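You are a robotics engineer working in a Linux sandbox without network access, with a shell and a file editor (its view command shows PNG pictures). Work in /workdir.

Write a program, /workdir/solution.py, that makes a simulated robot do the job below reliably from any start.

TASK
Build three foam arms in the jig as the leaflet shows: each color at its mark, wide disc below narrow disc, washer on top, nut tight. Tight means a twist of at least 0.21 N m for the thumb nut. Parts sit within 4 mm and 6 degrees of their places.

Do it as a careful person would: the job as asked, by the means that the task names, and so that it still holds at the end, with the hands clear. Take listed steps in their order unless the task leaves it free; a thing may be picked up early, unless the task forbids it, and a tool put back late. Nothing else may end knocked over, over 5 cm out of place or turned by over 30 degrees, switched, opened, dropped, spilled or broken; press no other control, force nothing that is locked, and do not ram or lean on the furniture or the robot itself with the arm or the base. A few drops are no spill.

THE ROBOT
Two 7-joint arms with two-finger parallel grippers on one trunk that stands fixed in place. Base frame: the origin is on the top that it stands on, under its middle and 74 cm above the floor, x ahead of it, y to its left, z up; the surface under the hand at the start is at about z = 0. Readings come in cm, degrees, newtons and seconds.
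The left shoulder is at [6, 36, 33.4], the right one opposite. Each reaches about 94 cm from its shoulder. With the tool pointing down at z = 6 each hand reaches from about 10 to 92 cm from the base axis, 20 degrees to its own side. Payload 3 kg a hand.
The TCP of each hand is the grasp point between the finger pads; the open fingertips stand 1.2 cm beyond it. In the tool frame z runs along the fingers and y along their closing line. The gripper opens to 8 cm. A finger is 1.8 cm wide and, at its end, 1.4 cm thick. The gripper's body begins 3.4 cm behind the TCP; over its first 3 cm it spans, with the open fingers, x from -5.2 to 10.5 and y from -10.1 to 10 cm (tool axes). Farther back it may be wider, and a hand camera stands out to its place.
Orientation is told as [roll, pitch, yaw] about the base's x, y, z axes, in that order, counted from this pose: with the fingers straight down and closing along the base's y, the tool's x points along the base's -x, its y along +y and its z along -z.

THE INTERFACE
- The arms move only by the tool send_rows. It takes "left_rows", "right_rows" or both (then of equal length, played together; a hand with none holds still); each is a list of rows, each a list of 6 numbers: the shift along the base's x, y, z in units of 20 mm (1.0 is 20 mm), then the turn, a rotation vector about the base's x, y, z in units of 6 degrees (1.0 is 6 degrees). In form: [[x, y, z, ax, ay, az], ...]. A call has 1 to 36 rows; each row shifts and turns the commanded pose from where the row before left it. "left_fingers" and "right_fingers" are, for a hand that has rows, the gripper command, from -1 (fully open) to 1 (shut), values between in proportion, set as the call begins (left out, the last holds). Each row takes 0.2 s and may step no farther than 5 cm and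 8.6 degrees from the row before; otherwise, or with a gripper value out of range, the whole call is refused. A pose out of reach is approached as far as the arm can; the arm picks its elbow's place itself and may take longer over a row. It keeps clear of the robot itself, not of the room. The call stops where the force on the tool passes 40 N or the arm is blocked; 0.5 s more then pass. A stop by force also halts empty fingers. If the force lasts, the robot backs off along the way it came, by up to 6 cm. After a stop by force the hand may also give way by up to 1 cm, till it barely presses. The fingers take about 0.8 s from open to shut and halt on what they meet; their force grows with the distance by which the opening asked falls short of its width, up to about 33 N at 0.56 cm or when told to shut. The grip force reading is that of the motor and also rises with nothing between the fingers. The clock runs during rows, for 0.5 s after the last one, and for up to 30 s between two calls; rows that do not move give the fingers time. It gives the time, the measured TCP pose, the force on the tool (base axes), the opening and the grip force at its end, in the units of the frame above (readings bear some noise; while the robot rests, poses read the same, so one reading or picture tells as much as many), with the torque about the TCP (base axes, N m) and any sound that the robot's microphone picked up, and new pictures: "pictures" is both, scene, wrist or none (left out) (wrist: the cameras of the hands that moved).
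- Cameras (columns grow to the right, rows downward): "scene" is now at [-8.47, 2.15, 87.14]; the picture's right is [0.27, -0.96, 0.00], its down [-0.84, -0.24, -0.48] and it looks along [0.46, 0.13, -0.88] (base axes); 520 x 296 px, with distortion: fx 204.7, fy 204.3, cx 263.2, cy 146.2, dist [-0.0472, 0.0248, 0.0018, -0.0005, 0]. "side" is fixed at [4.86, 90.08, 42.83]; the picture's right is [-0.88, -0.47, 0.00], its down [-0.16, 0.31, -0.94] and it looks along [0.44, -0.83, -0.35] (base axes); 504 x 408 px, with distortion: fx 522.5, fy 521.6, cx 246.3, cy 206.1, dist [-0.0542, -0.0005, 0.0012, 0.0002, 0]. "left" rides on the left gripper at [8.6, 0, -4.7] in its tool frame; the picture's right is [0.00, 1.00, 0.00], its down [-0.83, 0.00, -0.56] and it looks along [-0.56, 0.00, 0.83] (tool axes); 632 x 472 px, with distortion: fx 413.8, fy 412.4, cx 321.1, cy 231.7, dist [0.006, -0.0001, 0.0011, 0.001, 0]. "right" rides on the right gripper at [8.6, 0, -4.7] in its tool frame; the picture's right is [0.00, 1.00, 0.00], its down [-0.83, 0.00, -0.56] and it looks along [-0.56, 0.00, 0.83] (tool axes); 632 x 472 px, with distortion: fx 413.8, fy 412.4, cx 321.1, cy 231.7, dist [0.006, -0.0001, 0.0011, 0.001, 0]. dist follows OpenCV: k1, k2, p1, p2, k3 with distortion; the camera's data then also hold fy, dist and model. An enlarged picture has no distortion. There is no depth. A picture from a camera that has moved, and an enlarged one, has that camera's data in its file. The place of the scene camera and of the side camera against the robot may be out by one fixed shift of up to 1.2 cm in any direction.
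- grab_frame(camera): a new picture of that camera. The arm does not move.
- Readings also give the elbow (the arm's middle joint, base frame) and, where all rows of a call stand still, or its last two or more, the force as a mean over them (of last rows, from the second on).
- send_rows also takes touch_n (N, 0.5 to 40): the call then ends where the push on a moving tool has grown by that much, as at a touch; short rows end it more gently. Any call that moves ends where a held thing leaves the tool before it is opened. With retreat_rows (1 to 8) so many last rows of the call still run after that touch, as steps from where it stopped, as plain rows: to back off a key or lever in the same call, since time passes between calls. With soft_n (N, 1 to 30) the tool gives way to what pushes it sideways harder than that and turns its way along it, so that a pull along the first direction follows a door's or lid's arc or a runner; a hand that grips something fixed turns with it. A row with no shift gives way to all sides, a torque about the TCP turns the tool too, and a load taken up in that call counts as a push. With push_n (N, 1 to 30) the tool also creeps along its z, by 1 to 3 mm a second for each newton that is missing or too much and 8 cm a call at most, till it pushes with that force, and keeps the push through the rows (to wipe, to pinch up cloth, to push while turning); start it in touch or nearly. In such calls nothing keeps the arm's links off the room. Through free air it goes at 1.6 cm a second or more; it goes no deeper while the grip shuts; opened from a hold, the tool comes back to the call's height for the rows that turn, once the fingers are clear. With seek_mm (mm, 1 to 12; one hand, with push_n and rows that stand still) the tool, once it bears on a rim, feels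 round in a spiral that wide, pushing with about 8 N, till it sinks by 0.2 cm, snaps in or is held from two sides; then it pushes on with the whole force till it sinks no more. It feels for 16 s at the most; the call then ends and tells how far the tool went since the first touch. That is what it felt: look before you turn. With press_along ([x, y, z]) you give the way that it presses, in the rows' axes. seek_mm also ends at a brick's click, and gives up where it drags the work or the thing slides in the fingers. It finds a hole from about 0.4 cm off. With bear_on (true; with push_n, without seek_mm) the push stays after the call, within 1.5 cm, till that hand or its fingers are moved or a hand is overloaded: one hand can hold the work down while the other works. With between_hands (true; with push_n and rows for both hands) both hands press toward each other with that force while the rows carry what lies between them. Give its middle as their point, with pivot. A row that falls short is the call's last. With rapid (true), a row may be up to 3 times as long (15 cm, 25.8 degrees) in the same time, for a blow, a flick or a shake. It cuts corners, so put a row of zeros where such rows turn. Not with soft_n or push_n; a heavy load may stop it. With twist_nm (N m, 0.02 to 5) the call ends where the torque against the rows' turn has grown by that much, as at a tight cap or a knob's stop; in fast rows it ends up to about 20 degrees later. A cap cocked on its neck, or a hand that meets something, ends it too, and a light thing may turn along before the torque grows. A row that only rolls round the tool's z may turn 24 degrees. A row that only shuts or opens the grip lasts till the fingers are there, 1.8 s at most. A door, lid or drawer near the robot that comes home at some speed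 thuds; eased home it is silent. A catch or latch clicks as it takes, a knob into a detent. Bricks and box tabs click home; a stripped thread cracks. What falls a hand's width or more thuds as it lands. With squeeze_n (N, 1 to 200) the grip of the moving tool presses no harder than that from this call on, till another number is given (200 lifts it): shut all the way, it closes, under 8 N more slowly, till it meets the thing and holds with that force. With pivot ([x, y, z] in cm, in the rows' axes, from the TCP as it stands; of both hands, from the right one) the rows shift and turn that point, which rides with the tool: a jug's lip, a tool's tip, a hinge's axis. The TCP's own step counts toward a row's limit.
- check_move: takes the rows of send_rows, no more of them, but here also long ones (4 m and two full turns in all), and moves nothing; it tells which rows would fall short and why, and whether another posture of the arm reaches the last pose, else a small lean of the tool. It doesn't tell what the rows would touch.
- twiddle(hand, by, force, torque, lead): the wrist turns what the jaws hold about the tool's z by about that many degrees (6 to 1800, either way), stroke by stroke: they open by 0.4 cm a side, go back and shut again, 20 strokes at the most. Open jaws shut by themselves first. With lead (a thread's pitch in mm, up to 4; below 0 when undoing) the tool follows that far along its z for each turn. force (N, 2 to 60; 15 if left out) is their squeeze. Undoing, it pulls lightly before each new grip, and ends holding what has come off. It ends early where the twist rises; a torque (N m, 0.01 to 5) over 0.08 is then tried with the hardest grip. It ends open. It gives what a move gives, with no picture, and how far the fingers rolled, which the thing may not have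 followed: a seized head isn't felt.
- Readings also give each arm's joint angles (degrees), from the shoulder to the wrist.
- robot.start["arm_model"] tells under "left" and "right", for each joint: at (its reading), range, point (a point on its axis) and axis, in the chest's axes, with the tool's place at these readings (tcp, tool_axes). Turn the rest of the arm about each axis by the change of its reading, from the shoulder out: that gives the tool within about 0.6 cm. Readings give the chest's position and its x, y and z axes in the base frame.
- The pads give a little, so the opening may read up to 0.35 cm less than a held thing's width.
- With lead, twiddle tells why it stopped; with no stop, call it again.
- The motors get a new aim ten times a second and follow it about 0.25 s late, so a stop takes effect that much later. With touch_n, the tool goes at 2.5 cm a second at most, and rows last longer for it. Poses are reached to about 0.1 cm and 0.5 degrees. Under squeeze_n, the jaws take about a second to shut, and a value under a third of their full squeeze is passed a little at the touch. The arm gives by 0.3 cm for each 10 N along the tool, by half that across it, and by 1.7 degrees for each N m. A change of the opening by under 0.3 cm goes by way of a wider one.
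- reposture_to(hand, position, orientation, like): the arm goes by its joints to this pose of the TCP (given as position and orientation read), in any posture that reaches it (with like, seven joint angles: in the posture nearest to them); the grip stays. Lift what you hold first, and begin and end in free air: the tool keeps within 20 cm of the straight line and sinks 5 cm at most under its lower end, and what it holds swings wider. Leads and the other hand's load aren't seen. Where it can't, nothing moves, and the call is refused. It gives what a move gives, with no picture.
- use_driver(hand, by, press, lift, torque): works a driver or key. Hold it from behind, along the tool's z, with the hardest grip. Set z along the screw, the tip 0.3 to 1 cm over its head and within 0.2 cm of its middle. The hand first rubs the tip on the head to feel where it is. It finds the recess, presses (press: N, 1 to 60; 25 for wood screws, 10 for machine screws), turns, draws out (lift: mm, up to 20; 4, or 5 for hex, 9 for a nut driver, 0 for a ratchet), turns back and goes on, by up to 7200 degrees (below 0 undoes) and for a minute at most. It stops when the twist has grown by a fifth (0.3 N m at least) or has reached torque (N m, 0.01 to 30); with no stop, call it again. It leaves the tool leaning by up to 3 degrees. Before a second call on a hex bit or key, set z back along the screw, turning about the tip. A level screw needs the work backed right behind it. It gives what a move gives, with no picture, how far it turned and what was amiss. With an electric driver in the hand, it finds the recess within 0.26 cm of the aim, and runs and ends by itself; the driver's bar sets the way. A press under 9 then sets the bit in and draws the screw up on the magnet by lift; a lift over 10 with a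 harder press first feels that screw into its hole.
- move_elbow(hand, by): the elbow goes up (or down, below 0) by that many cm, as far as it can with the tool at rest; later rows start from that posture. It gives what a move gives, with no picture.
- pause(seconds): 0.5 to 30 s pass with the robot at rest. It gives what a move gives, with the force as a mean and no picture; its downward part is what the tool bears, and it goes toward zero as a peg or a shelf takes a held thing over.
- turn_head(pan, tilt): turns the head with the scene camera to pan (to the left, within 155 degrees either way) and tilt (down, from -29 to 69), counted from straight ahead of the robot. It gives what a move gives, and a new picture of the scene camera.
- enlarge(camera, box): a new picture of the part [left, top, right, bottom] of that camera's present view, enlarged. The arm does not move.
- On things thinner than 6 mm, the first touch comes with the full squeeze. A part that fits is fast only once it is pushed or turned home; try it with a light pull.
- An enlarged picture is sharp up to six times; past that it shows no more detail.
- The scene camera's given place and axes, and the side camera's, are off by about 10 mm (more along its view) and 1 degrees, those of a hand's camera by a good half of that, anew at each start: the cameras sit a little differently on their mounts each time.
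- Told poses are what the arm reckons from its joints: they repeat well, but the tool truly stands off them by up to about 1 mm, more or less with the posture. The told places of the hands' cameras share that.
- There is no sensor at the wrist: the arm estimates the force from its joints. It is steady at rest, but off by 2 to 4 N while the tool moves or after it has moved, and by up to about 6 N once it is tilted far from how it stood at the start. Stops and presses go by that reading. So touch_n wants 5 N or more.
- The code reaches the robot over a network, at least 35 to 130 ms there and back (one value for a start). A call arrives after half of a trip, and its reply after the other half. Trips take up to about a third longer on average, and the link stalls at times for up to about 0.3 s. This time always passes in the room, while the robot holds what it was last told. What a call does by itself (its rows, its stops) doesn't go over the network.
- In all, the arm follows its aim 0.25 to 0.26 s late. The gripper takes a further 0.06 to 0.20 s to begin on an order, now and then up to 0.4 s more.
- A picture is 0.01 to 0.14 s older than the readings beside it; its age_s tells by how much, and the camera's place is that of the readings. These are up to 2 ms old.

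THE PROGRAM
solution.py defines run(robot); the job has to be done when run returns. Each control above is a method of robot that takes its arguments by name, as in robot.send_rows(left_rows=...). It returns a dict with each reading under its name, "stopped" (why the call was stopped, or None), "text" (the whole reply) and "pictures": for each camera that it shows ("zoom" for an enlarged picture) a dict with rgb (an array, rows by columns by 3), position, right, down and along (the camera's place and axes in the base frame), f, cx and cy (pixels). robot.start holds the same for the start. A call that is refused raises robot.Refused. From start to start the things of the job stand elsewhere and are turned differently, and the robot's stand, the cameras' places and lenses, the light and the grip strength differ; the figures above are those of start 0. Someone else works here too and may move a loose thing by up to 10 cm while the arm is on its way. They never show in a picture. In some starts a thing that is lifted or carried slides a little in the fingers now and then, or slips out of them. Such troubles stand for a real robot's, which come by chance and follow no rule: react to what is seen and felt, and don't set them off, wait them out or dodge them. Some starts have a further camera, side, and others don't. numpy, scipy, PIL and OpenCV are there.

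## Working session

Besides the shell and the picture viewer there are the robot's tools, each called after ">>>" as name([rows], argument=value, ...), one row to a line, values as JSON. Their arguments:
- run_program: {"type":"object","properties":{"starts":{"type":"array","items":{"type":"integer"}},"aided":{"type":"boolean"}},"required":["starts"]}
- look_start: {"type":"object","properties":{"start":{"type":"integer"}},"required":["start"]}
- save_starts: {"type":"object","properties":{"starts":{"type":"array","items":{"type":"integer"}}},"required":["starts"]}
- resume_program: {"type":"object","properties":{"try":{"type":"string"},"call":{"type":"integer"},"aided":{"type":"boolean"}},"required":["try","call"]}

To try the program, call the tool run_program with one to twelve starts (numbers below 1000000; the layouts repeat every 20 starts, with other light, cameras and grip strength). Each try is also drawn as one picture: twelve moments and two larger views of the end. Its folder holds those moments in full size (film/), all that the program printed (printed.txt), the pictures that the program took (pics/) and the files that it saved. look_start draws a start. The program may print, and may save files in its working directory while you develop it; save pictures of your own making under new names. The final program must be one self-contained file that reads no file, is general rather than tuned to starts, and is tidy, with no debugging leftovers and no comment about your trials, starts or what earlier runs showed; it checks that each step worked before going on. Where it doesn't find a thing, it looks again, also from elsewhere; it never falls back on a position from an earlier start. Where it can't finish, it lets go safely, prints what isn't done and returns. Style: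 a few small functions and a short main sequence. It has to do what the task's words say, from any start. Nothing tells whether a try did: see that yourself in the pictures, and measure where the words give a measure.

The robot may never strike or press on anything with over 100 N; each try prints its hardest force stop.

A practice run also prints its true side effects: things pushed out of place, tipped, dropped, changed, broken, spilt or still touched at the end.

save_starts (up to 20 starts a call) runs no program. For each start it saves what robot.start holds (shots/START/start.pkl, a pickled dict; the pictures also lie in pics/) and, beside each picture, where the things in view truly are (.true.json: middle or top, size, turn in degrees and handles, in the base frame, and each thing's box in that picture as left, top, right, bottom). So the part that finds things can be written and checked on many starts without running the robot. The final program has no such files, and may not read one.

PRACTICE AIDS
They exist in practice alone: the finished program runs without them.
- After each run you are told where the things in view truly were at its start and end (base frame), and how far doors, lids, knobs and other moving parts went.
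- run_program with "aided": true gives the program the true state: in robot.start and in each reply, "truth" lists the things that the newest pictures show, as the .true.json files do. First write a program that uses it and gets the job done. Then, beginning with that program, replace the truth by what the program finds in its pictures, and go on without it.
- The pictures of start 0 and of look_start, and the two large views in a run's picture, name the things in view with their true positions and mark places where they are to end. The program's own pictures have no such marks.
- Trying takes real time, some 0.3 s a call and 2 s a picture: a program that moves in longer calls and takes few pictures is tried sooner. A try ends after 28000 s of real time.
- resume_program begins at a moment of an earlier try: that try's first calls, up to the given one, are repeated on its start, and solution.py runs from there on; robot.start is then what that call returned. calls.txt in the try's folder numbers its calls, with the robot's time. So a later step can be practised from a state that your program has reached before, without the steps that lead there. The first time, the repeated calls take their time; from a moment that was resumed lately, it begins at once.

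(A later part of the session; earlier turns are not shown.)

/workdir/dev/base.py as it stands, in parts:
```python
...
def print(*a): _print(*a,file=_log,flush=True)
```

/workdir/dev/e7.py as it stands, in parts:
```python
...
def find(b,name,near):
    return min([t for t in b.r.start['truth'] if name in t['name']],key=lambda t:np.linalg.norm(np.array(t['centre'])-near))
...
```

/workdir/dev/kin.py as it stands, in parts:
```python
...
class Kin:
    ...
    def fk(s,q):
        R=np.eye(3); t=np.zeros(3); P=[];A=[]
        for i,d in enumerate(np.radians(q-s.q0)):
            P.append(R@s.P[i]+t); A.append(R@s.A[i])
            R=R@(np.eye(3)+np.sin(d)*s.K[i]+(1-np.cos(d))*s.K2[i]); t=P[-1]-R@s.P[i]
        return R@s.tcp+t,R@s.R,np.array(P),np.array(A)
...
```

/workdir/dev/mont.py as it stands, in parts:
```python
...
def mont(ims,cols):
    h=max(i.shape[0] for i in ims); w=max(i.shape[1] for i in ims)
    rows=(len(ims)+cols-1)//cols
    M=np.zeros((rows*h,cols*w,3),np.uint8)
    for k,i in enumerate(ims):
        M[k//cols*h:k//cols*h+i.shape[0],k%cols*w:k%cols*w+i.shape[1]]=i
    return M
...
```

```bash
cd /workdir; cat dev/ex.py; cat dev/c1.py; cat dev/e7.py; cat dev/mk.sh; cat dev/mont.py
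```

```text
import time
def T(b,name,near):
    L=[t for t in b.last['truth'] if name in t['name']]
    t=min(L,key=lambda t:np.linalg.norm(np.array(t['centre'])-near)) if L else None
    return t and (t['name'],t['centre'],t['yaw'],t['tilt'],t['foot_top_z'])
def TT(b,name,near,cam='side'):
    b.last={**b.last,**b.r.grab_frame(camera=cam)}; t=T(b,name,near); print('  TRUTH',t); return t
def extra(o):
    return [l for l in o['text'].split('\n') if not l.startswith(('left_','right_','clock','chest','head pan')) and 'joints allow' not in l]
def repo(b,h,p,R,seed=None):
    k=Kin(b.r.start,h) if not hasattr(b,'K') else b.K[h]
    q,e=k.ik(np.array(p,float),R,b.last[h+'_joint angles'] if seed is None else seed,it=100,center=1)
    t=b.last['clock']
    b.last=b.r.reposture_to(hand=h,position=list(map(float,p)),orientation=list(Rot.from_matrix(R@R0).as_euler('xyz',degrees=True)),like=list(q))
    print('repo',h,p,'q',np.round(q),round(e,2),'got',b.last[h+'_joint angles'],b.last[h+'_position'],'dt',round(b.last['clock']-t,1),b.last['stopped'],extra(b.last))
def fingers(b,h,f,n=1,**kw):
    b.last=b.r.send_rows(**{h+'_rows':[[0]*6]*n,h+'_fingers':f},**kw); print('fingers',b.last[h+'_grip_width'],b.last[h+'_grip_force'],extra(b.last))
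def run(robot):
    b=Bot(robot); meta=[]
    tr=robot.start['truth']; sp=sorted(t['centre'] for t in tr if 'spindle' in t['name'])
    jx,jy=sp[-1][0]-2,sp[-1][1]-25
    def shot(h,tag,**k):
        o=robot.grab_frame(camera=h); p=o['pictures'][h]
        name=f'p{len(meta):02d}'; cv2.imwrite(name+'.png',p['rgb'][...,::-1])
        meta.append(dict(name=name,hand=h,tag=tag,cam={a:v for a,v in p.items() if a!='rgb'},pose=b.pose(h),q=b.last[h+'_joint angles'],truth=o['truth'],**k))
        pickle.dump(dict(meta=meta,jig=(jx,jy),truth=tr),open('meta.pkl','wb'))
    def go(h,p,R,**k): b.go(h,p,R,step=4.9,turn=8.5,**k)
    def calib(h):
        c=np.array([jx+1,jy,0])
        for d,o in [((0,0,14),(0,0,0)),((0,0,14),(0,0,80)),((5,0,12),(0,34,0)),((0,0,14),(0,0,-80)),((-4,0,16),(0,-12,0))]:
            go(h,c+d,ori(*o)); shot(h,'cal')
    def hovers(h,names,keep):
        for t in tr:
            c=np.array(t['centre'])
            if any(n in t['name'] for n in names) and keep(c):
                go(h,[min(c[0],jx+13),c[1],11],ori(0,0,0)); shot(h,'hover',what=t)
    for h,s in(('left',1),('right',-1)):
        p=b.pose(h)[0]; go(h,[p[0],p[1],max(p[2],36)],ori(0,0,0))
        go(h,[40,45*s,48],ori(0,0,0))
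    h='right'
    go(h,[38,-25,34],ori(0,28,0)); shot(h,'over')
    go(h,[38,2,34],ori(0,28,0)); shot(h,'over')
    calib(h)
    go(h,[jx-1,jy+21,16],ori(0,0,90)); shot(h,'rack')
    go(h,[jx-1,jy+5,16],ori(0,0,0))
    hovers(h,['disc','nut'],lambda c:np.hypot(c[0]-6,c[1]+36)>31 and np.hypot(c[0]-6,c[1]-36)>27)
    go(h,[40,-15,30],ori(0,0,0)); go(h,[40,-45,48],ori(0,0,0))
    h='left'
    go(h,[40,28,34],ori(0,28,0)); shot(h,'over')
    calib(h)
    hovers(h,['washer'],lambda c:True)
def seek(b,h,f=12,mm=5,n=3):
    b.last=b.r.send_rows(**{h+'_rows':[[0]*6]*n},push_n=f,seek_mm=mm,press_along=[0,0,-1]); print('seek',b.last[h+'_position'],b.last[h+'_contact_force'],[e[:110] for e in extra(b.last)],b.last['clock'])
def find(b,name,near):
    return min([t for t in b.r.start['truth'] if name in t['name']],key=lambda t:np.linalg.norm(np.array(t['centre'])-near))
def put(b,h,name,near,y,dz,H,seat,f):
    t=find(b,name,near); c=np.array(t['centre']); R=ori(0,0,0); g=c+[0,0,dz]
    b.go(h,[c[0],c[1],22],R,f=f,step=4.9); b.go(h,g+[0,0,3],R,step=4.9); b.go(h,g,R,step=1.5); fingers(b,h,1)
    b.snap(h,'g_'+name.replace(' ','_'))
    b.go(h,[c[0],c[1],24],R,step=4.9); b.go(h,[36,y,24],R,step=4.9)
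    b.snap(h,'h_'+name.replace(' ','_'))
    b.go(h,[36,y,18.3+H/2+dz],R,step=3); b.go(h,[36,y,18.3+H/2+dz],R)
    print('  T',T(b,name,[36,y,19]),T(b,'spindle',[36,y,10]),b.last['clock'])
    if seat is None: return
    b.go(h,[36,y,max(15.0,seat+H/2+dz+0.1)],R,step=0.4,touch_n=8)
    print('  T',T(b,name,[36,y,19]))
    if b.last['stopped']: seek(b,h,6,4)
    fingers(b,h,f); b.go(h,[36,y,24],R,step=4.9)
    print('  T',T(b,name,[36,y,15]),T(b,'spindle',[36,y,10]),b.last['clock'])
def run(robot):
    b=Bot(robot); h='right'; t0=time.time()
    b.go('left',[40,45,48],ori(0,0,0),step=4.9)
    x,y=37,19
    Rg=rot([1,0,0],10)@ori(0,0,90)
    g=np.array([x,35.7,3.6])-Rg[:,2]*0.4
    b.go(h,[45,-10,34],ori(0,0,0),step=4.9)
    repo(b,h,[x+5,28,28],Rg,[67,40,10,88,0,36,-10])
    b.go(h,g-Rg[:,2]*4,Rg,f=0.2); b.go(h,g,Rg,step=2); fingers(b,h,1)
    b.go(h,g+[0,0,2],Rg,step=1); b.go(h,[x+5,28,28],Rg)
    M=rot([0,0,1],180)@rot([1,0,0],-90); y=10
    Ri=M@Rg; off=M@(g-[x,35,3.6])
    repo(b,h,[36,y-2,28],Ri,[10,40,30,130,125,50,0])
    b.go(h,off+[36,y,12.9],Ri); b.go(h,off+[36,y,12.7],Ri)
    seek(b,h); fingers(b,h,0)
    p,_=b.pose(h); b.go(h,p-Ri[:,2]*5,Ri); b.go(h,[36,y-5,28],Ri)
    repo(b,h,[38,-5,28],ori(0,0,0),[20,0,0,140,0,60,20])
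    print('real',time.time()-t0,b.last['clock'])
    put(b,h,'wide blue',[0,0,0],y,1.0,2.5,10.9,-0.7)
    put(b,h,'narrow green',[0,0,0],y,1.0,2.5,13.4,-0.7)
    b.go(h,[40,-35,35],ori(0,0,0),step=4.9)
    b.go('left',[42,30,30],ori(0,0,0),step=4.9)
    put(b,'left','washer',[46,31,0],y,1.0,0.8,15.9,-0.2)
    b.go('left',[40,45,48],ori(0,0,0),step=4.9)
    put(b,h,'nut',[27,4,0],y,0.8,1.4,None,-0.1)
    print('real',time.time()-t0,b.last['clock'])
#!/bin/bash
# mk.sh exp.py : experiment = base + Kin + exp
(cat dev/base.py; sed -n '/^def skew/,/^if __name__/p' dev/kin.py | grep -v '^if __name__'; cat "$@") > solution.py
import cv2,numpy as np,json,glob,os
def mont(ims,cols):
    h=max(i.shape[0] for i in ims); w=max(i.shape[1] for i in ims)
    rows=(len(ims)+cols-1)//cols
    M=np.zeros((rows*h,cols*w,3),np.uint8)
    for k,i in enumerate(ims):
        M[k//cols*h:k//cols*h+i.shape[0],k%cols*w:k%cols*w+i.shape[1]]=i
    return M
if __name__=='__main__':
  for cam in ['scene','side']:
    ims=[]
    for s in range(20):
        f=f'shots/{s}/pics/000_{cam}.png'
        if os.path.exists(f):
            im=cv2.imread(f); cv2.putText(im,str(s),(5,25),0,0.9,(0,255,255),2); ims.append(im)
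    cv2.imwrite(f'view/{cam}_a.png',mont(ims[:10],3)); cv2.imwrite(f'view/{cam}_b.png',mont(ims[10:],3))
```

```bash
cd /workdir; grep -B2 -A1 STOP runs/014_start0/log.txt runs/014_start2/log.txt runs/014_start10/log.txt runs/014_start17/log.txt | cut -c1-230; cat runs/014_start2/printed.txt; python3 -c "
import pickle
m=pickle.load(open('runs/014_start2/meta.pkl','rb'))
for t in m['truth']: print(t)
print(m['meta'][0]['cam'])
print(len(m['meta']))
"
```

```text
runs/014_start0/log.txt-right at [22.36 -0.24 10.96] [-0.1, 0.1, 0.4] err [-0.04  0.06 -0.04] [-0.1  0.1  0.4] F [1.6, 0.6, -0.9] w 8.0 j [ 98.   2. -32. 157.   3.  21.  63.] []
runs/014_start0/log.txt-right at [ 39.89 -15.02  29.95] [-0.1, 0.2, -0.2] err [-0.11 -0.02 -0.05] [-0.1  0.2 -0.2] F [0.1, 1.4, -0.6] w 8.0 j [ 76. -32. -42. 147. -24.  60.  51.] []
runs/014_start0/log.txt:STOP stopped in row 2 (right hand): the arm was blocked (forearm on something outside); the commanded pose is now the measured one
runs/014_start0/log.txt-right at [ 39.94 -16.36  30.7 ] [-0.6, -0.1, 0.3] err [ -0.06  28.64 -17.3 ] [-0.6 -0.1  0.3] F [0.8, -0.7, -0.6] w 8.0 j [ 70. -32. -38. 148. -23.  61.  48.] ['the right forearm leant on something, up to 1
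--
runs/014_start2/log.txt-right at [16.74  2.03 11.04] [0.2, 0.2, 0.0] err [-0.06  0.03  0.04] [ 0.2  0.2 -0. ] F [0.9, 0.4, -0.3] w 8.0 j [164.  28. -80. 153.  54.  34.  36.] []
runs/014_start2/log.txt-right at [ 39.99 -14.96  29.95] [-0.2, 0.0, 0.0] err [-0.01  0.04 -0.05] [-0.2  0.   0. ] F [0.1, -0.5, 0.0] w 8.0 j [ 90. -41. -54. 146. -36.  66.  60.] []
runs/014_start2/log.txt:STOP stopped in row 5 (right hand): the arm was blocked (forearm on something outside); the commanded pose is now the measured one
runs/014_start2/log.txt-right at [ 40.   -25.39  36.37] [0.0, -0.5, 0.6] err [  0.    19.61 -11.63] [ 0.  -0.5  0.6] F [-0.1, 0.7, 1.1] w 8.0 j [ 74. -54. -45. 146. -36.  80.  49.] ['the right forearm leant on something, up to 298
--
runs/014_start10/log.txt-right at [21.42 -8.39 11.03] [0.3, 0.0, -0.1] err [-0.08  0.01  0.03] [ 0.3 -0.  -0.1] F [0.7, -0.3, -0.2] w 8.0 j [110. -14. -59. 170. -34.  20.  84.] []
runs/014_start10/log.txt-right at [ 39.97 -14.97  29.96] [-0.2, 0.1, 0.1] err [-0.03  0.03 -0.04] [-0.2  0.1  0.1] F [1.0, -1.2, 0.2] w 8.0 j [ 90. -41. -54. 146. -36.  66.  60.] []
runs/014_start10/log.txt:STOP stopped in row 5 (right hand): the arm was blocked (forearm on something outside); the commanded pose is now the measured one
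runs/014_start10/log.txt-right at [ 40.01 -25.58  36.59] [-0.1, -0.5, 0.5] err [ 1.000e-02  1.942e+01 -1.141e+01] [-0.1 -0.5  0.5] F [1.0, -1.5, 0.4] w 8.0 j [ 76. -56. -46. 145. -38.  82.  51.] ['the right forearm leant on someth
--
runs/014_start10/log.txt-left at [31.07  0.04 14.  ] [0.2, -0.3, -79.8] err [0.07 0.04 0.  ] [-0.3 -0.2  0.2] F [-1.3, 1.4, 0.6] w 8.0 j [110.   4. -54. 150.   7.  28. -30.] ['hardest press of base, trunk or arm so far: 271 N', 's
runs/014_start10/log.txt-left at [ 2.701e+01 -1.000e-02  1.606e+01] [-0.4, -11.8, 0.3] err [ 0.01 -0.01  0.06] [-0.4  0.2  0.2] F [1.6, 0.0, -0.6] w 8.0 j [105.  -7. -46. 155. -34.  27.  89.] ['hardest press of base, trunk or arm 
runs/014_start10/log.txt:STOP stopped in row 3 (right hand): the arm was blocked (forearm on something outside); the commanded pose is now the measured one
runs/014_start10/log.txt-left at [28.98  6.4  15.16] [-0.3, -10.3, -0.1] err [ -9.32 -29.     4.16] [ -0.3 -10.3  -0.1] F [0.4, -0.2, 1.5] w 8.0 j [ 98. -14. -50. 162. -44.  26.  87.] ['the right forearm leant on something, up to 
--
runs/014_start17/log.txt-right at [23.93 15.07 11.02] [0.0, 0.1, 0.1] err [-0.07  0.07  0.02] [-0.   0.1  0.1] F [2.2, -0.7, -0.2] w 8.0 j [ 95.  22. -23. 129.  16.  32.  59.] []
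runs/014_start17/log.txt-right at [24.01  7.47 11.07] [0.5, 0.3, 0.0] err [ 0.01 -0.03  0.07] [ 0.5  0.3 -0. ] F [0.0, 0.5, 1.2] w 8.0 j [ 94.  12. -25. 143.  13.  26.  58.] []
runs/014_start17/log.txt:STOP stopped in row 7 (right hand): the arm was blocked (forearm on something outside); the commanded pose is now the measured one
runs/014_start17/log.txt-right at [ 36.72 -10.39  25.97] [0.4, 0.1, 0.1] err [-3.28  4.61 -4.03] [0.4 0.1 0.1] F [0.3, -1.4, 0.0] w 8.0 j [ 74. -24. -35. 151. -17.  50.  53.] ['the right forearm leant on something, up to 80 N', 'h
runs/014_start17/log.txt:STOP stopped in row 2 (right hand): the arm was blocked (forearm on something outside); the commanded pose is now the measured one
runs/014_start17/log.txt-right at [ 36.7  -11.37  26.38] [-0.4, 0.1, 0.6] err [ -3.3   33.63 -21.62] [-0.4  0.1  0.6] F [2.3, -2.5, 2.5] w 8.0 j [ 73. -26. -34. 151. -18.  52.  52.] ['the right forearm leant on something, up to 10
{'name': 'arm spindle', 'centre': [19.0, 25.0, 3.6], 'size': [3.1, 3.1, 16.0], 'yaw': 89.0, 'tilt': 90, 'foot_top_z': [2.0, 5.2]}
{'name': 'wide green foam disc', 'centre': [23.0, -38.4, 1.3], 'size': [5.8, 5.8, 2.5], 'yaw': 67.0, 'tilt': 0, 'foot_top_z': [0.0, 2.5]}
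{'name': 'narrow green foam disc', 'centre': [43.4, -16.2, 2.5], 'size': [4.8, 4.8, 2.5], 'yaw': 151.0, 'tilt': 0, 'foot_top_z': [1.2, 3.7]}
{'name': 'thick washer', 'centre': [41.9, 33.4, 1.6], 'size': [3.2, 3.0, 0.8], 'yaw': -75.0, 'tilt': 0, 'foot_top_z': [1.2, 2.0]}
{'name': 'arm spindle', 'centre': [25.5, 25.0, 3.6], 'size': [3.1, 3.1, 16.0], 'yaw': 89.0, 'tilt': 90, 'foot_top_z': [2.0, 5.2]}
{'name': 'wide blue foam disc', 'centre': [32.7, -21.8, 2.5], 'size': [5.2, 5.2, 2.5], 'yaw': -172.0, 'tilt': 0, 'foot_top_z': [1.2, 3.7]}
{'name': 'narrow blue foam disc', 'centre': [42.5, -26.8, 2.5], 'size': [4.2, 4.2, 2.5], 'yaw': -132.0, 'tilt': 0, 'foot_top_z': [1.2, 3.7]}
{'name': 'thick washer', 'centre': [38.0, 26.6, 1.6], 'size': [3.2, 3.0, 0.8], 'yaw': 14.0, 'tilt': 0, 'foot_top_z': [1.2, 2.0]}
{'name': 'arm spindle', 'centre': [32.0, 25.0, 3.6], 'size': [3.1, 3.1, 16.0], 'yaw': 89.0, 'tilt': 90, 'foot_top_z': [2.0, 5.2]}
{'name': 'wide pink foam disc', 'centre': [28.2, -30.9, 2.5], 'size': [4.6, 4.6, 2.5], 'yaw': -4.0, 'tilt': 0, 'foot_top_z': [1.2, 3.7]}
{'name': 'narrow pink foam disc', 'centre': [23.0, -19.9, 2.5], 'size': [3.6, 3.6, 2.5], 'yaw': -14.0, 'tilt': 0, 'foot_top_z': [1.2, 3.7]}
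{'name': 'thick washer', 'centre': [42.1, 10.0, 1.6], 'size': [3.2, 3.0, 0.8], 'yaw': 4.0, 'tilt': 0, 'foot_top_z': [1.2, 2.0]}
{'name': 'thumb nut', 'centre': [19.0, 7.5, 1.9], 'size': [2.8, 2.8, 1.4], 'yaw': -90.0, 'tilt': 0, 'foot_top_z': [1.2, 2.6]}
{'name': 'thumb nut', 'centre': [16.8, 2.0, 1.9], 'size': [2.8, 2.8, 1.4], 'yaw': 54.0, 'tilt': 0, 'foot_top_z': [1.2, 2.6]}
{'name': 'thumb nut', 'centre': [19.8, -12.3, 1.9], 'size': [2.8, 2.8, 1.4], 'yaw': 21.0, 'tilt': 0, 'foot_top_z': [1.2, 2.6]}
{'name': 'foam arm leaflet', 'centre': [58.2, 2.3, 13.3], 'size': [42.0, 19.3, 26.5], 'yaw': -91.0, 'tilt': 0, 'foot_top_z': [0.0, 26.5]}
{'position': array([ 32.7 , -24.96,  42.31]), 'right': array([-0.0034,  0.9999, -0.0103]), 'down': array([0.9938, 0.0045, 0.111 ]), 'along': array([ 0.111 , -0.0099, -0.9937]), 'f': 413.8, 'cx': 321.1, 'cy': 231.7, 'fy': 412.4, 'dist': array([ 0.006 , -0.0001,  0.0011,  0.001 ,  0.    ]), 'model': 'radial', 'age_s': 0.109}
21
```

View /workdir/runs/014_start2/film.png

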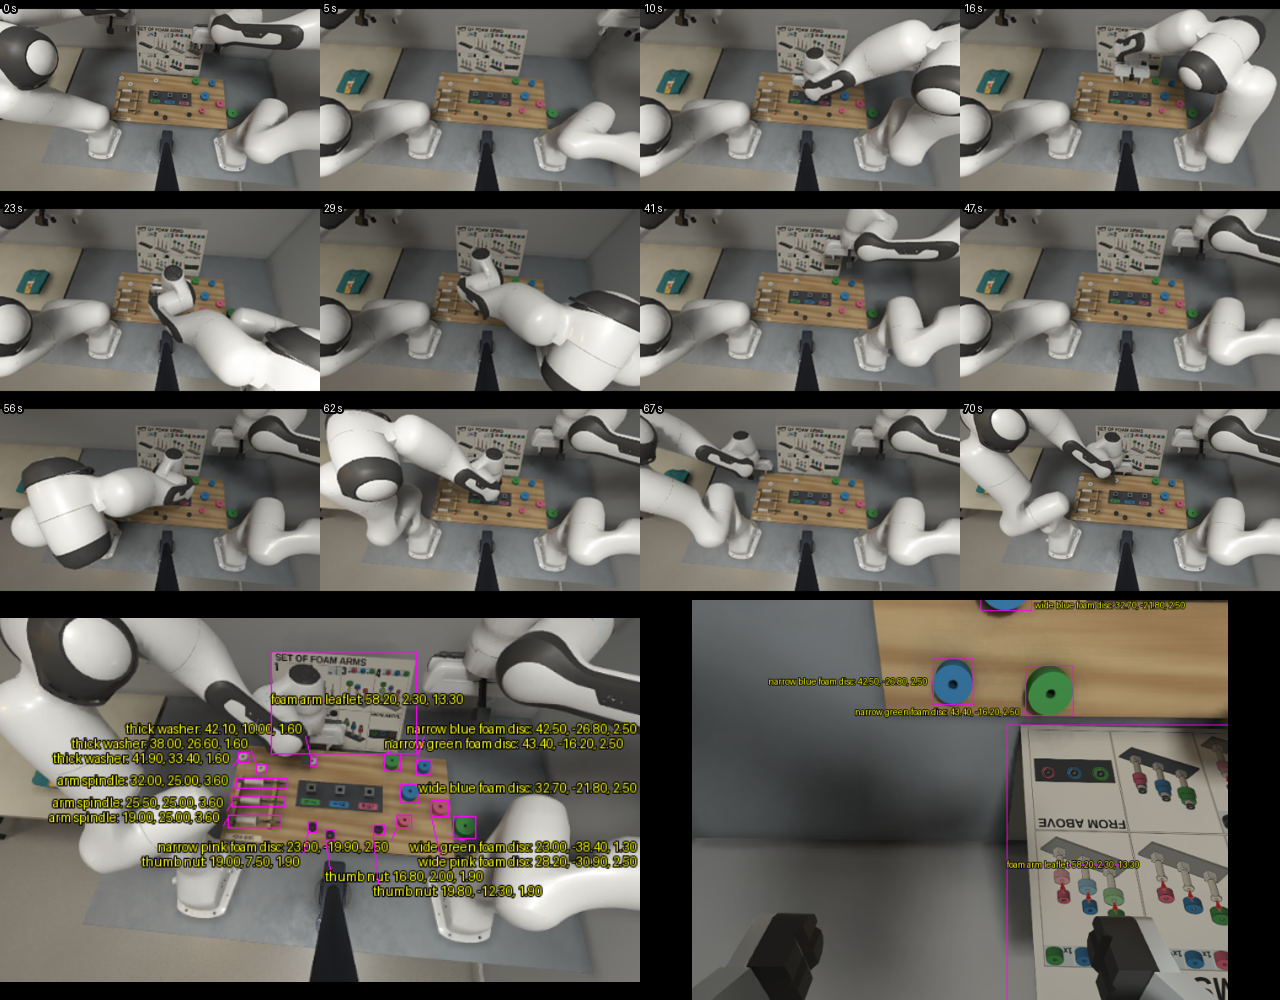

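```bash
cd /workdir; cat > dev/t1.py <<'E'
import sys,re,glob,pickle,numpy as np
sys.path.insert(0,'dev')
import os
os.chdir('/tmp'); sys.path.insert(0,'/workdir/dev')
from kin import Kin
import builtins
np.set_printoptions(precision=1,suppress=True,linewidth=200)
for s in [0,2,3,5,6,8,10,12,13,16,17,19]:
    st=pickle.load(open(f'/workdir/shots/{s}/start.pkl','rb')); k=Kin(st,'right')
    L=open(f'/workdir/runs/014_start{s}/log.txt').read().split('\n')
    mn=99
    for i,l in enumerate(L):
        if l.startswith('right at'):
            q=np.array([float(x) for x in re.search(r' j \[(.*?)\]',l).group(1).split()])
            P=k.fk(q)[2]
            if L[i-1].startswith('STOP'): builtins.print(s,'STOP',q,'elbow',P[3],'j3',P[2],l[l.find("['"):][:70])
            else: mn=min(mn,P[3][1])
    builtins.print(s,'min free elbow y',round(mn,1),'start elbows',st['right_elbow'],st['left_elbow'],st['right_position'],st['left_position'])
E
python3 dev/t1.py
```

```text
0 STOP [ 70. -32. -38. 148. -23.  61.  48.] elbow [  6.9 -48.3  63.7] j3 [  0.3 -51.7  60.2] ['the right forearm leant on something, up to 119 N', 'hardest press o
0 min free elbow y -48.5 start elbows [19.79, -29.7, 62.4] [-3.31, 35.2, 64.7] [61.24, -9.09, 30.02] [43.51, 41.69, 36.17]
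2 STOP [ 74. -54. -45. 146. -36.  80.  49.] elbow [  5.5 -58.9  56.7] j3 [ -1.  -60.6  52. ] ['the right forearm leant on something, up to 298 N', 'hardest press o
2 min free elbow y -55.2 start elbows [7.5, -44.21, 65.0] [8.6, 35.48, 65.99] [45.26, -17.63, 32.16] [54.18, 29.91, 32.33]
3 min free elbow y -36.6 start elbows [10.4, -34.7, 65.7] [10.69, 34.39, 65.71] [56.12, -25.48, 34.23] [54.64, 22.43, 30.94]
5 STOP [ 71. -44. -42. 147. -30.  71.  48.] elbow [  5.5 -54.4  60.4] j3 [ -1.2 -56.8  56.1] ['the right forearm leant on something, up to 110 N', 'hardest press o
5 min free elbow y -49.2 start elbows [19.01, -34.29, 63.29] [9.89, 35.9, 65.79] [63.75, -27.44, 28.09] [53.07, 35.58, 26.06]
6 STOP [ 66. -43. -38. 148. -27.  71.  45.] elbow [  3.8 -53.4  60.9] j3 [ -2.8 -55.7  56.5] ['the right forearm leant on something, up to 124 N', 'hardest press o
6 min free elbow y -48.6 start elbows [19.61, -32.49, 62.91] [5.7, 44.48, 64.89] [63.23, -18.96, 28.62] [46.36, 23.35, 31.21]
8 STOP [ 64. -43. -37. 148. -26.  71.  43.] elbow [  3.1 -53.2  61. ] j3 [ -3.4 -55.4  56.5] ['the right forearm leant on something, up to 130 N', 'hardest press o
8 min free elbow y -48.0 start elbows [17.11, -32.2, 63.89] [12.7, 35.32, 65.4] [60.25, -15.91, 30.93] [59.4, 30.59, 35.08]
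10 STOP [ 76. -56. -46. 145. -38.  82.  51.] elbow [  6.2 -59.7  55.8] j3 [ -0.3 -61.4  51.1] ['the right forearm leant on something, up to 272 N', 'hardest press o
10 min free elbow y -53.0 start elbows [9.61, -34.29, 65.79] [10.9, 34.28, 65.59] [53.65, -19.71, 33.69] [53.13, 22.34, 27.22]
12 min free elbow y -36.1 start elbows [11.4, -36.08, 65.58] [11.2, 33.2, 65.5] [58.11, -36.96, 34.48] [53.45, 12.62, 35.57]
13 STOP [ 68. -42. -39. 148. -28.  70.  46.] elbow [  4.7 -53.2  61.2] j3 [ -1.9 -55.6  56.9] ['the right forearm leant on something, up to 130 N', 'hardest press o
13 min free elbow y -49.2 start elbows [19.19, -31.11, 62.9] [5.29, 34.8, 66.01] [60.98, -13.42, 27.97] [49.48, 20.88, 33.49]
16 STOP [ 65. -43. -38. 148. -27.  71.  44.] elbow [  3.5 -53.4  60.9] j3 [ -3.1 -55.5  56.5] ['the right forearm leant on something, up to 122 N', 'hardest press o
16 min free elbow y -48.0 start elbows [18.5, -31.41, 63.2] [3.19, 35.91, 65.92] [60.59, -13.85, 28.88] [49.13, 34.59, 32.53]
17 STOP [ 74. -24. -35. 151. -17.  50.  53.] elbow [  8.7 -43.7  65. ] j3 [  2.5 -48.4  62.3] ['the right forearm leant on something, up to 80 N', 'hardest press of
17 STOP [ 73. -26. -34. 151. -18.  52.  52.] elbow [  8.2 -44.7  64.8] j3 [  2.  -49.2  61.8] ['the right forearm leant on something, up to 104 N', 'hardest press o
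17 min free elbow y -41.2 start elbows [21.7, -25.6, 60.09] [3.21, 35.39, 65.9] [60.43, 2.6, 35.89] [48.45, 47.34, 35.46]
19 STOP [ 67. -44. -39. 147. -28.  72.  45.] elbow [  4.  -54.   60.6] j3 [ -2.6 -56.2  56.1] ['the right forearm leant on something, up to 134 N', 'hardest press o
19 min free elbow y -48.0 start elbows [15.88, -33.29, 64.4] [5.72, 35.29, 66.1] [58.14, -21.07, 26.2] [51.84, 29.08, 34.41]
```

View /workdir/view/scene_a.png

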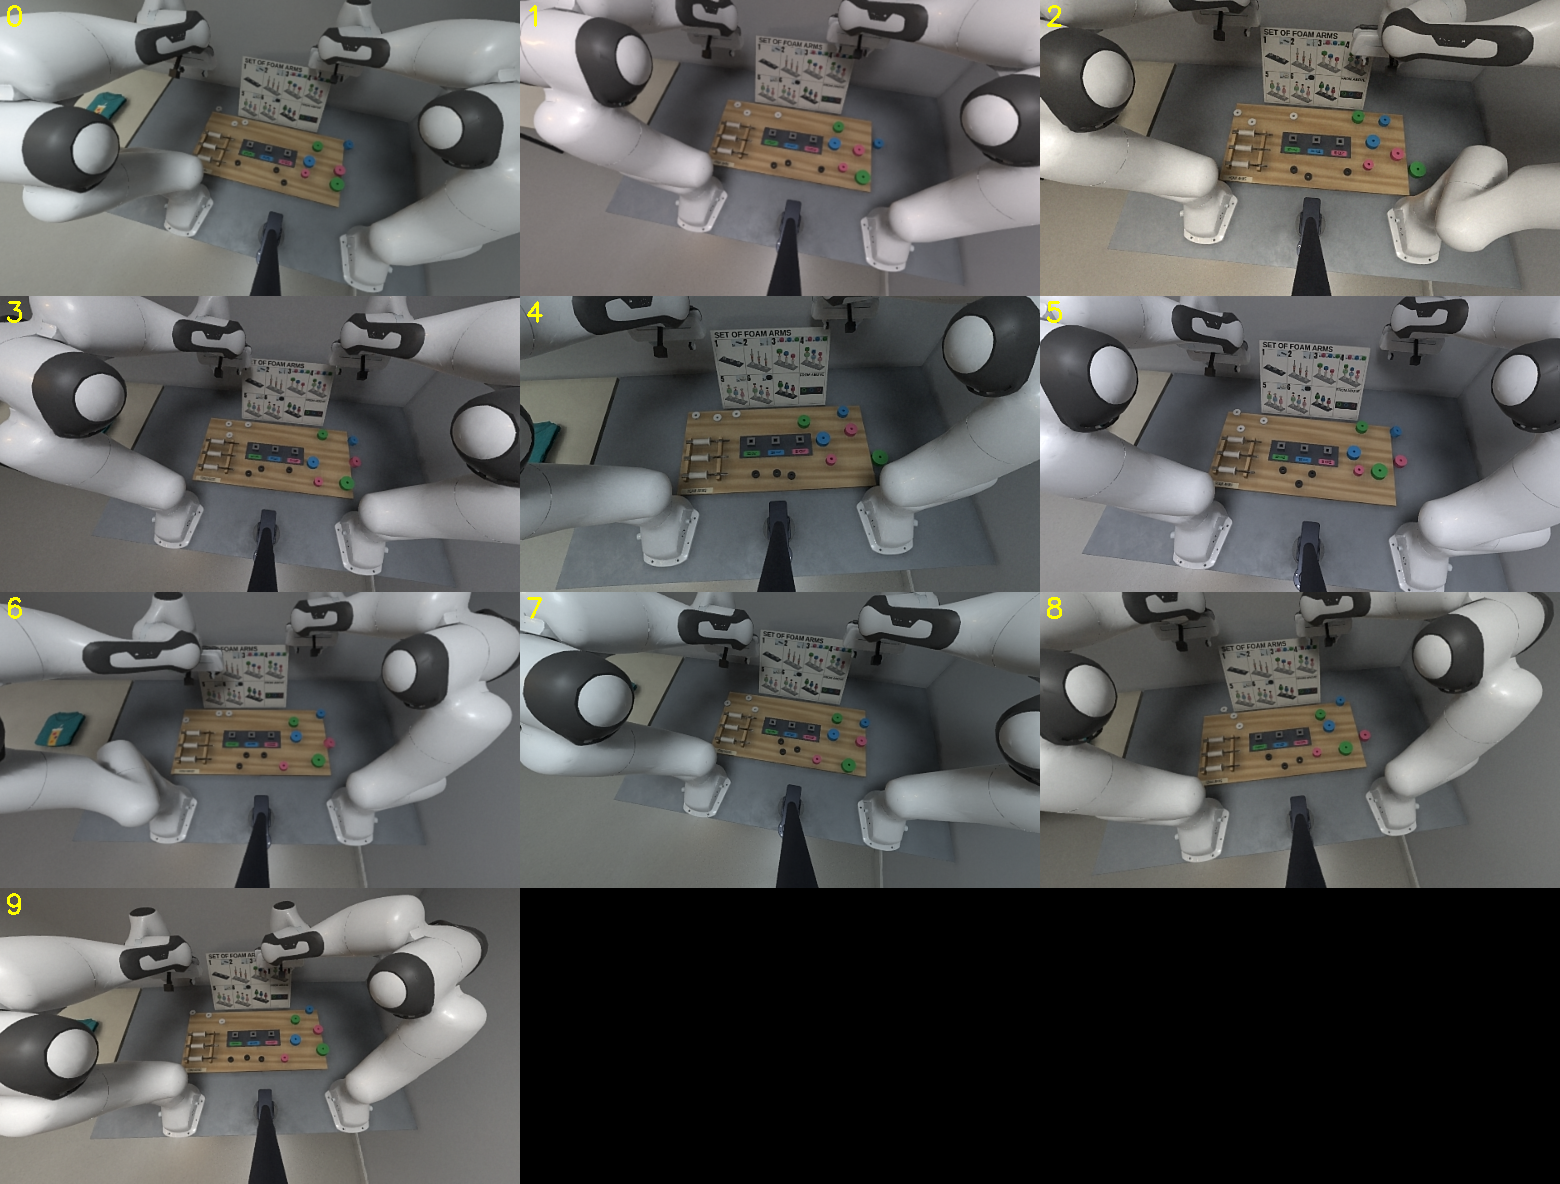

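```bash
cd /workdir
python3 - <<'E'
import sys; sys.path.insert(0,'dev')
from mont import *
import pickle
m=pickle.load(open('runs/014_start3/meta.pkl','rb'))
print([(x['name'],x['hand'][0],x['tag']) for x in m['meta']],m['jig'])
ims=[cv2.imread(f"runs/014_start3/{x['name']}.png") for x in m['meta']]
cv2.imwrite('view/d3a.png',mont(ims[:9],3))
cv2.imwrite('view/d3b.png',mont([cv2.resize(i,None,fx=.6,fy=.6,interpolation=cv2.INTER_AREA) for i in ims[9:]],5))
E
```

```text
[('p00', 'r', 'over'), ('p01', 'r', 'over'), ('p02', 'r', 'cal'), ('p03', 'r', 'cal'), ('p04', 'r', 'cal'), ('p05', 'r', 'cal'), ('p06', 'r', 'cal'), ('p07', 'r', 'rack'), ('p08', 'r', 'hover'), ('p09', 'r', 'hover'), ('p10', 'r', 'hover'), ('p11', 'r', 'hover'), ('p12', 'r', 'hover'), ('p13', 'r', 'hover'), ('p14', 'l', 'over'), ('p15', 'l', 'cal'), ('p16', 'l', 'cal'), ('p17', 'l', 'cal'), ('p18', 'l', 'cal'), ('p19', 'l', 'cal'), ('p20', 'l', 'hover'), ('p21', 'l', 'hover'), ('p22', 'l', 'hover')] (35.0, 0.0)
```

View /workdir/view/d3a.png

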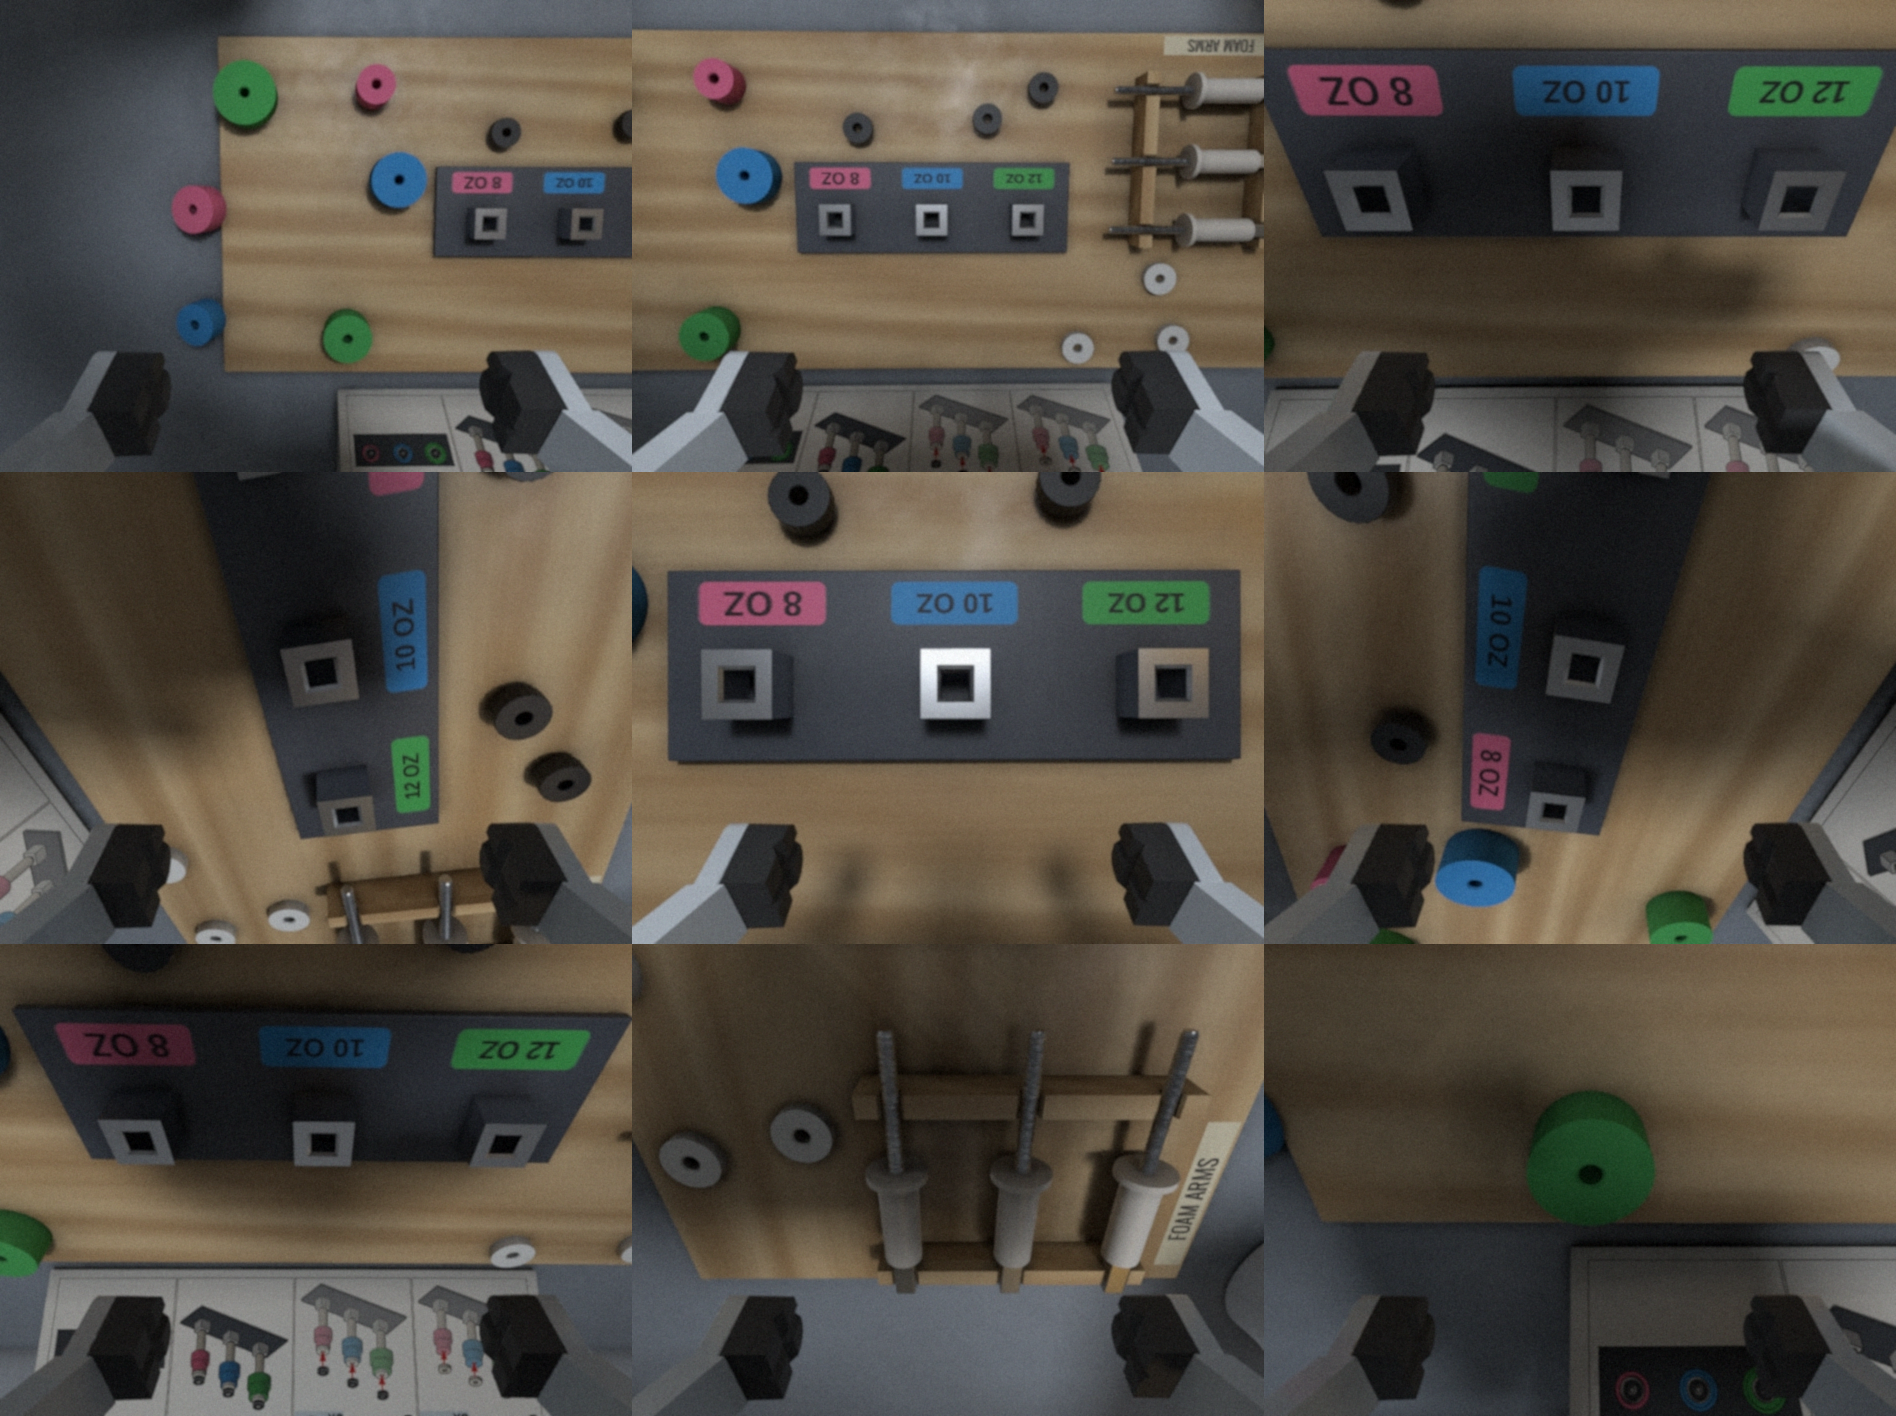

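View /workdir/view/d3b.png

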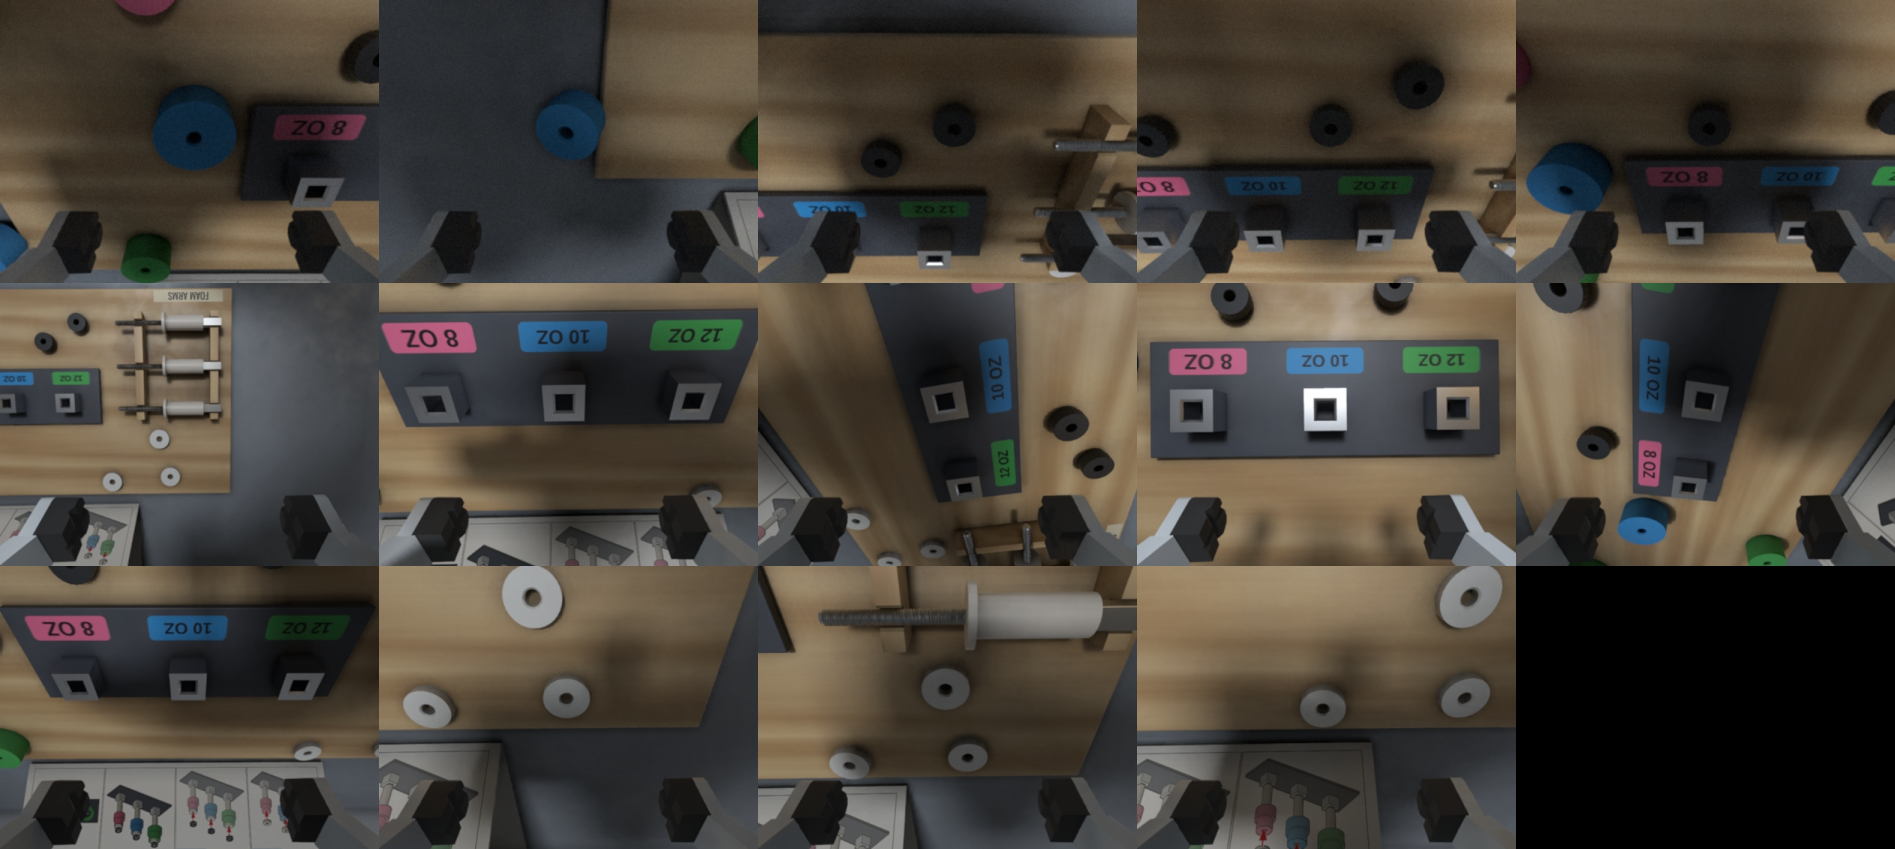

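```bash
cd /workdir; python3 - <<'E'
import sys; sys.path.insert(0,'dev')
from mont import *
import pickle
S=[0,2,5,6,8,10,12,13,16,17,19]
ims=[]
for s in S:
    m=pickle.load(open(f'runs/014_start{s}/meta.pkl','rb'))
    for x in m['meta']:
        if x['tag']=='over':
            im=cv2.imread(f"runs/014_start{s}/{x['name']}.png"); im=cv2.resize(im,None,fx=.5,fy=.5,interpolation=cv2.INTER_AREA); cv2.putText(im,str(s),(3,20),0,.7,(0,255,255),2); ims.append(im)
cv2.imwrite('view/over.png',mont(ims,6))
E
```

```text
(no output)
```

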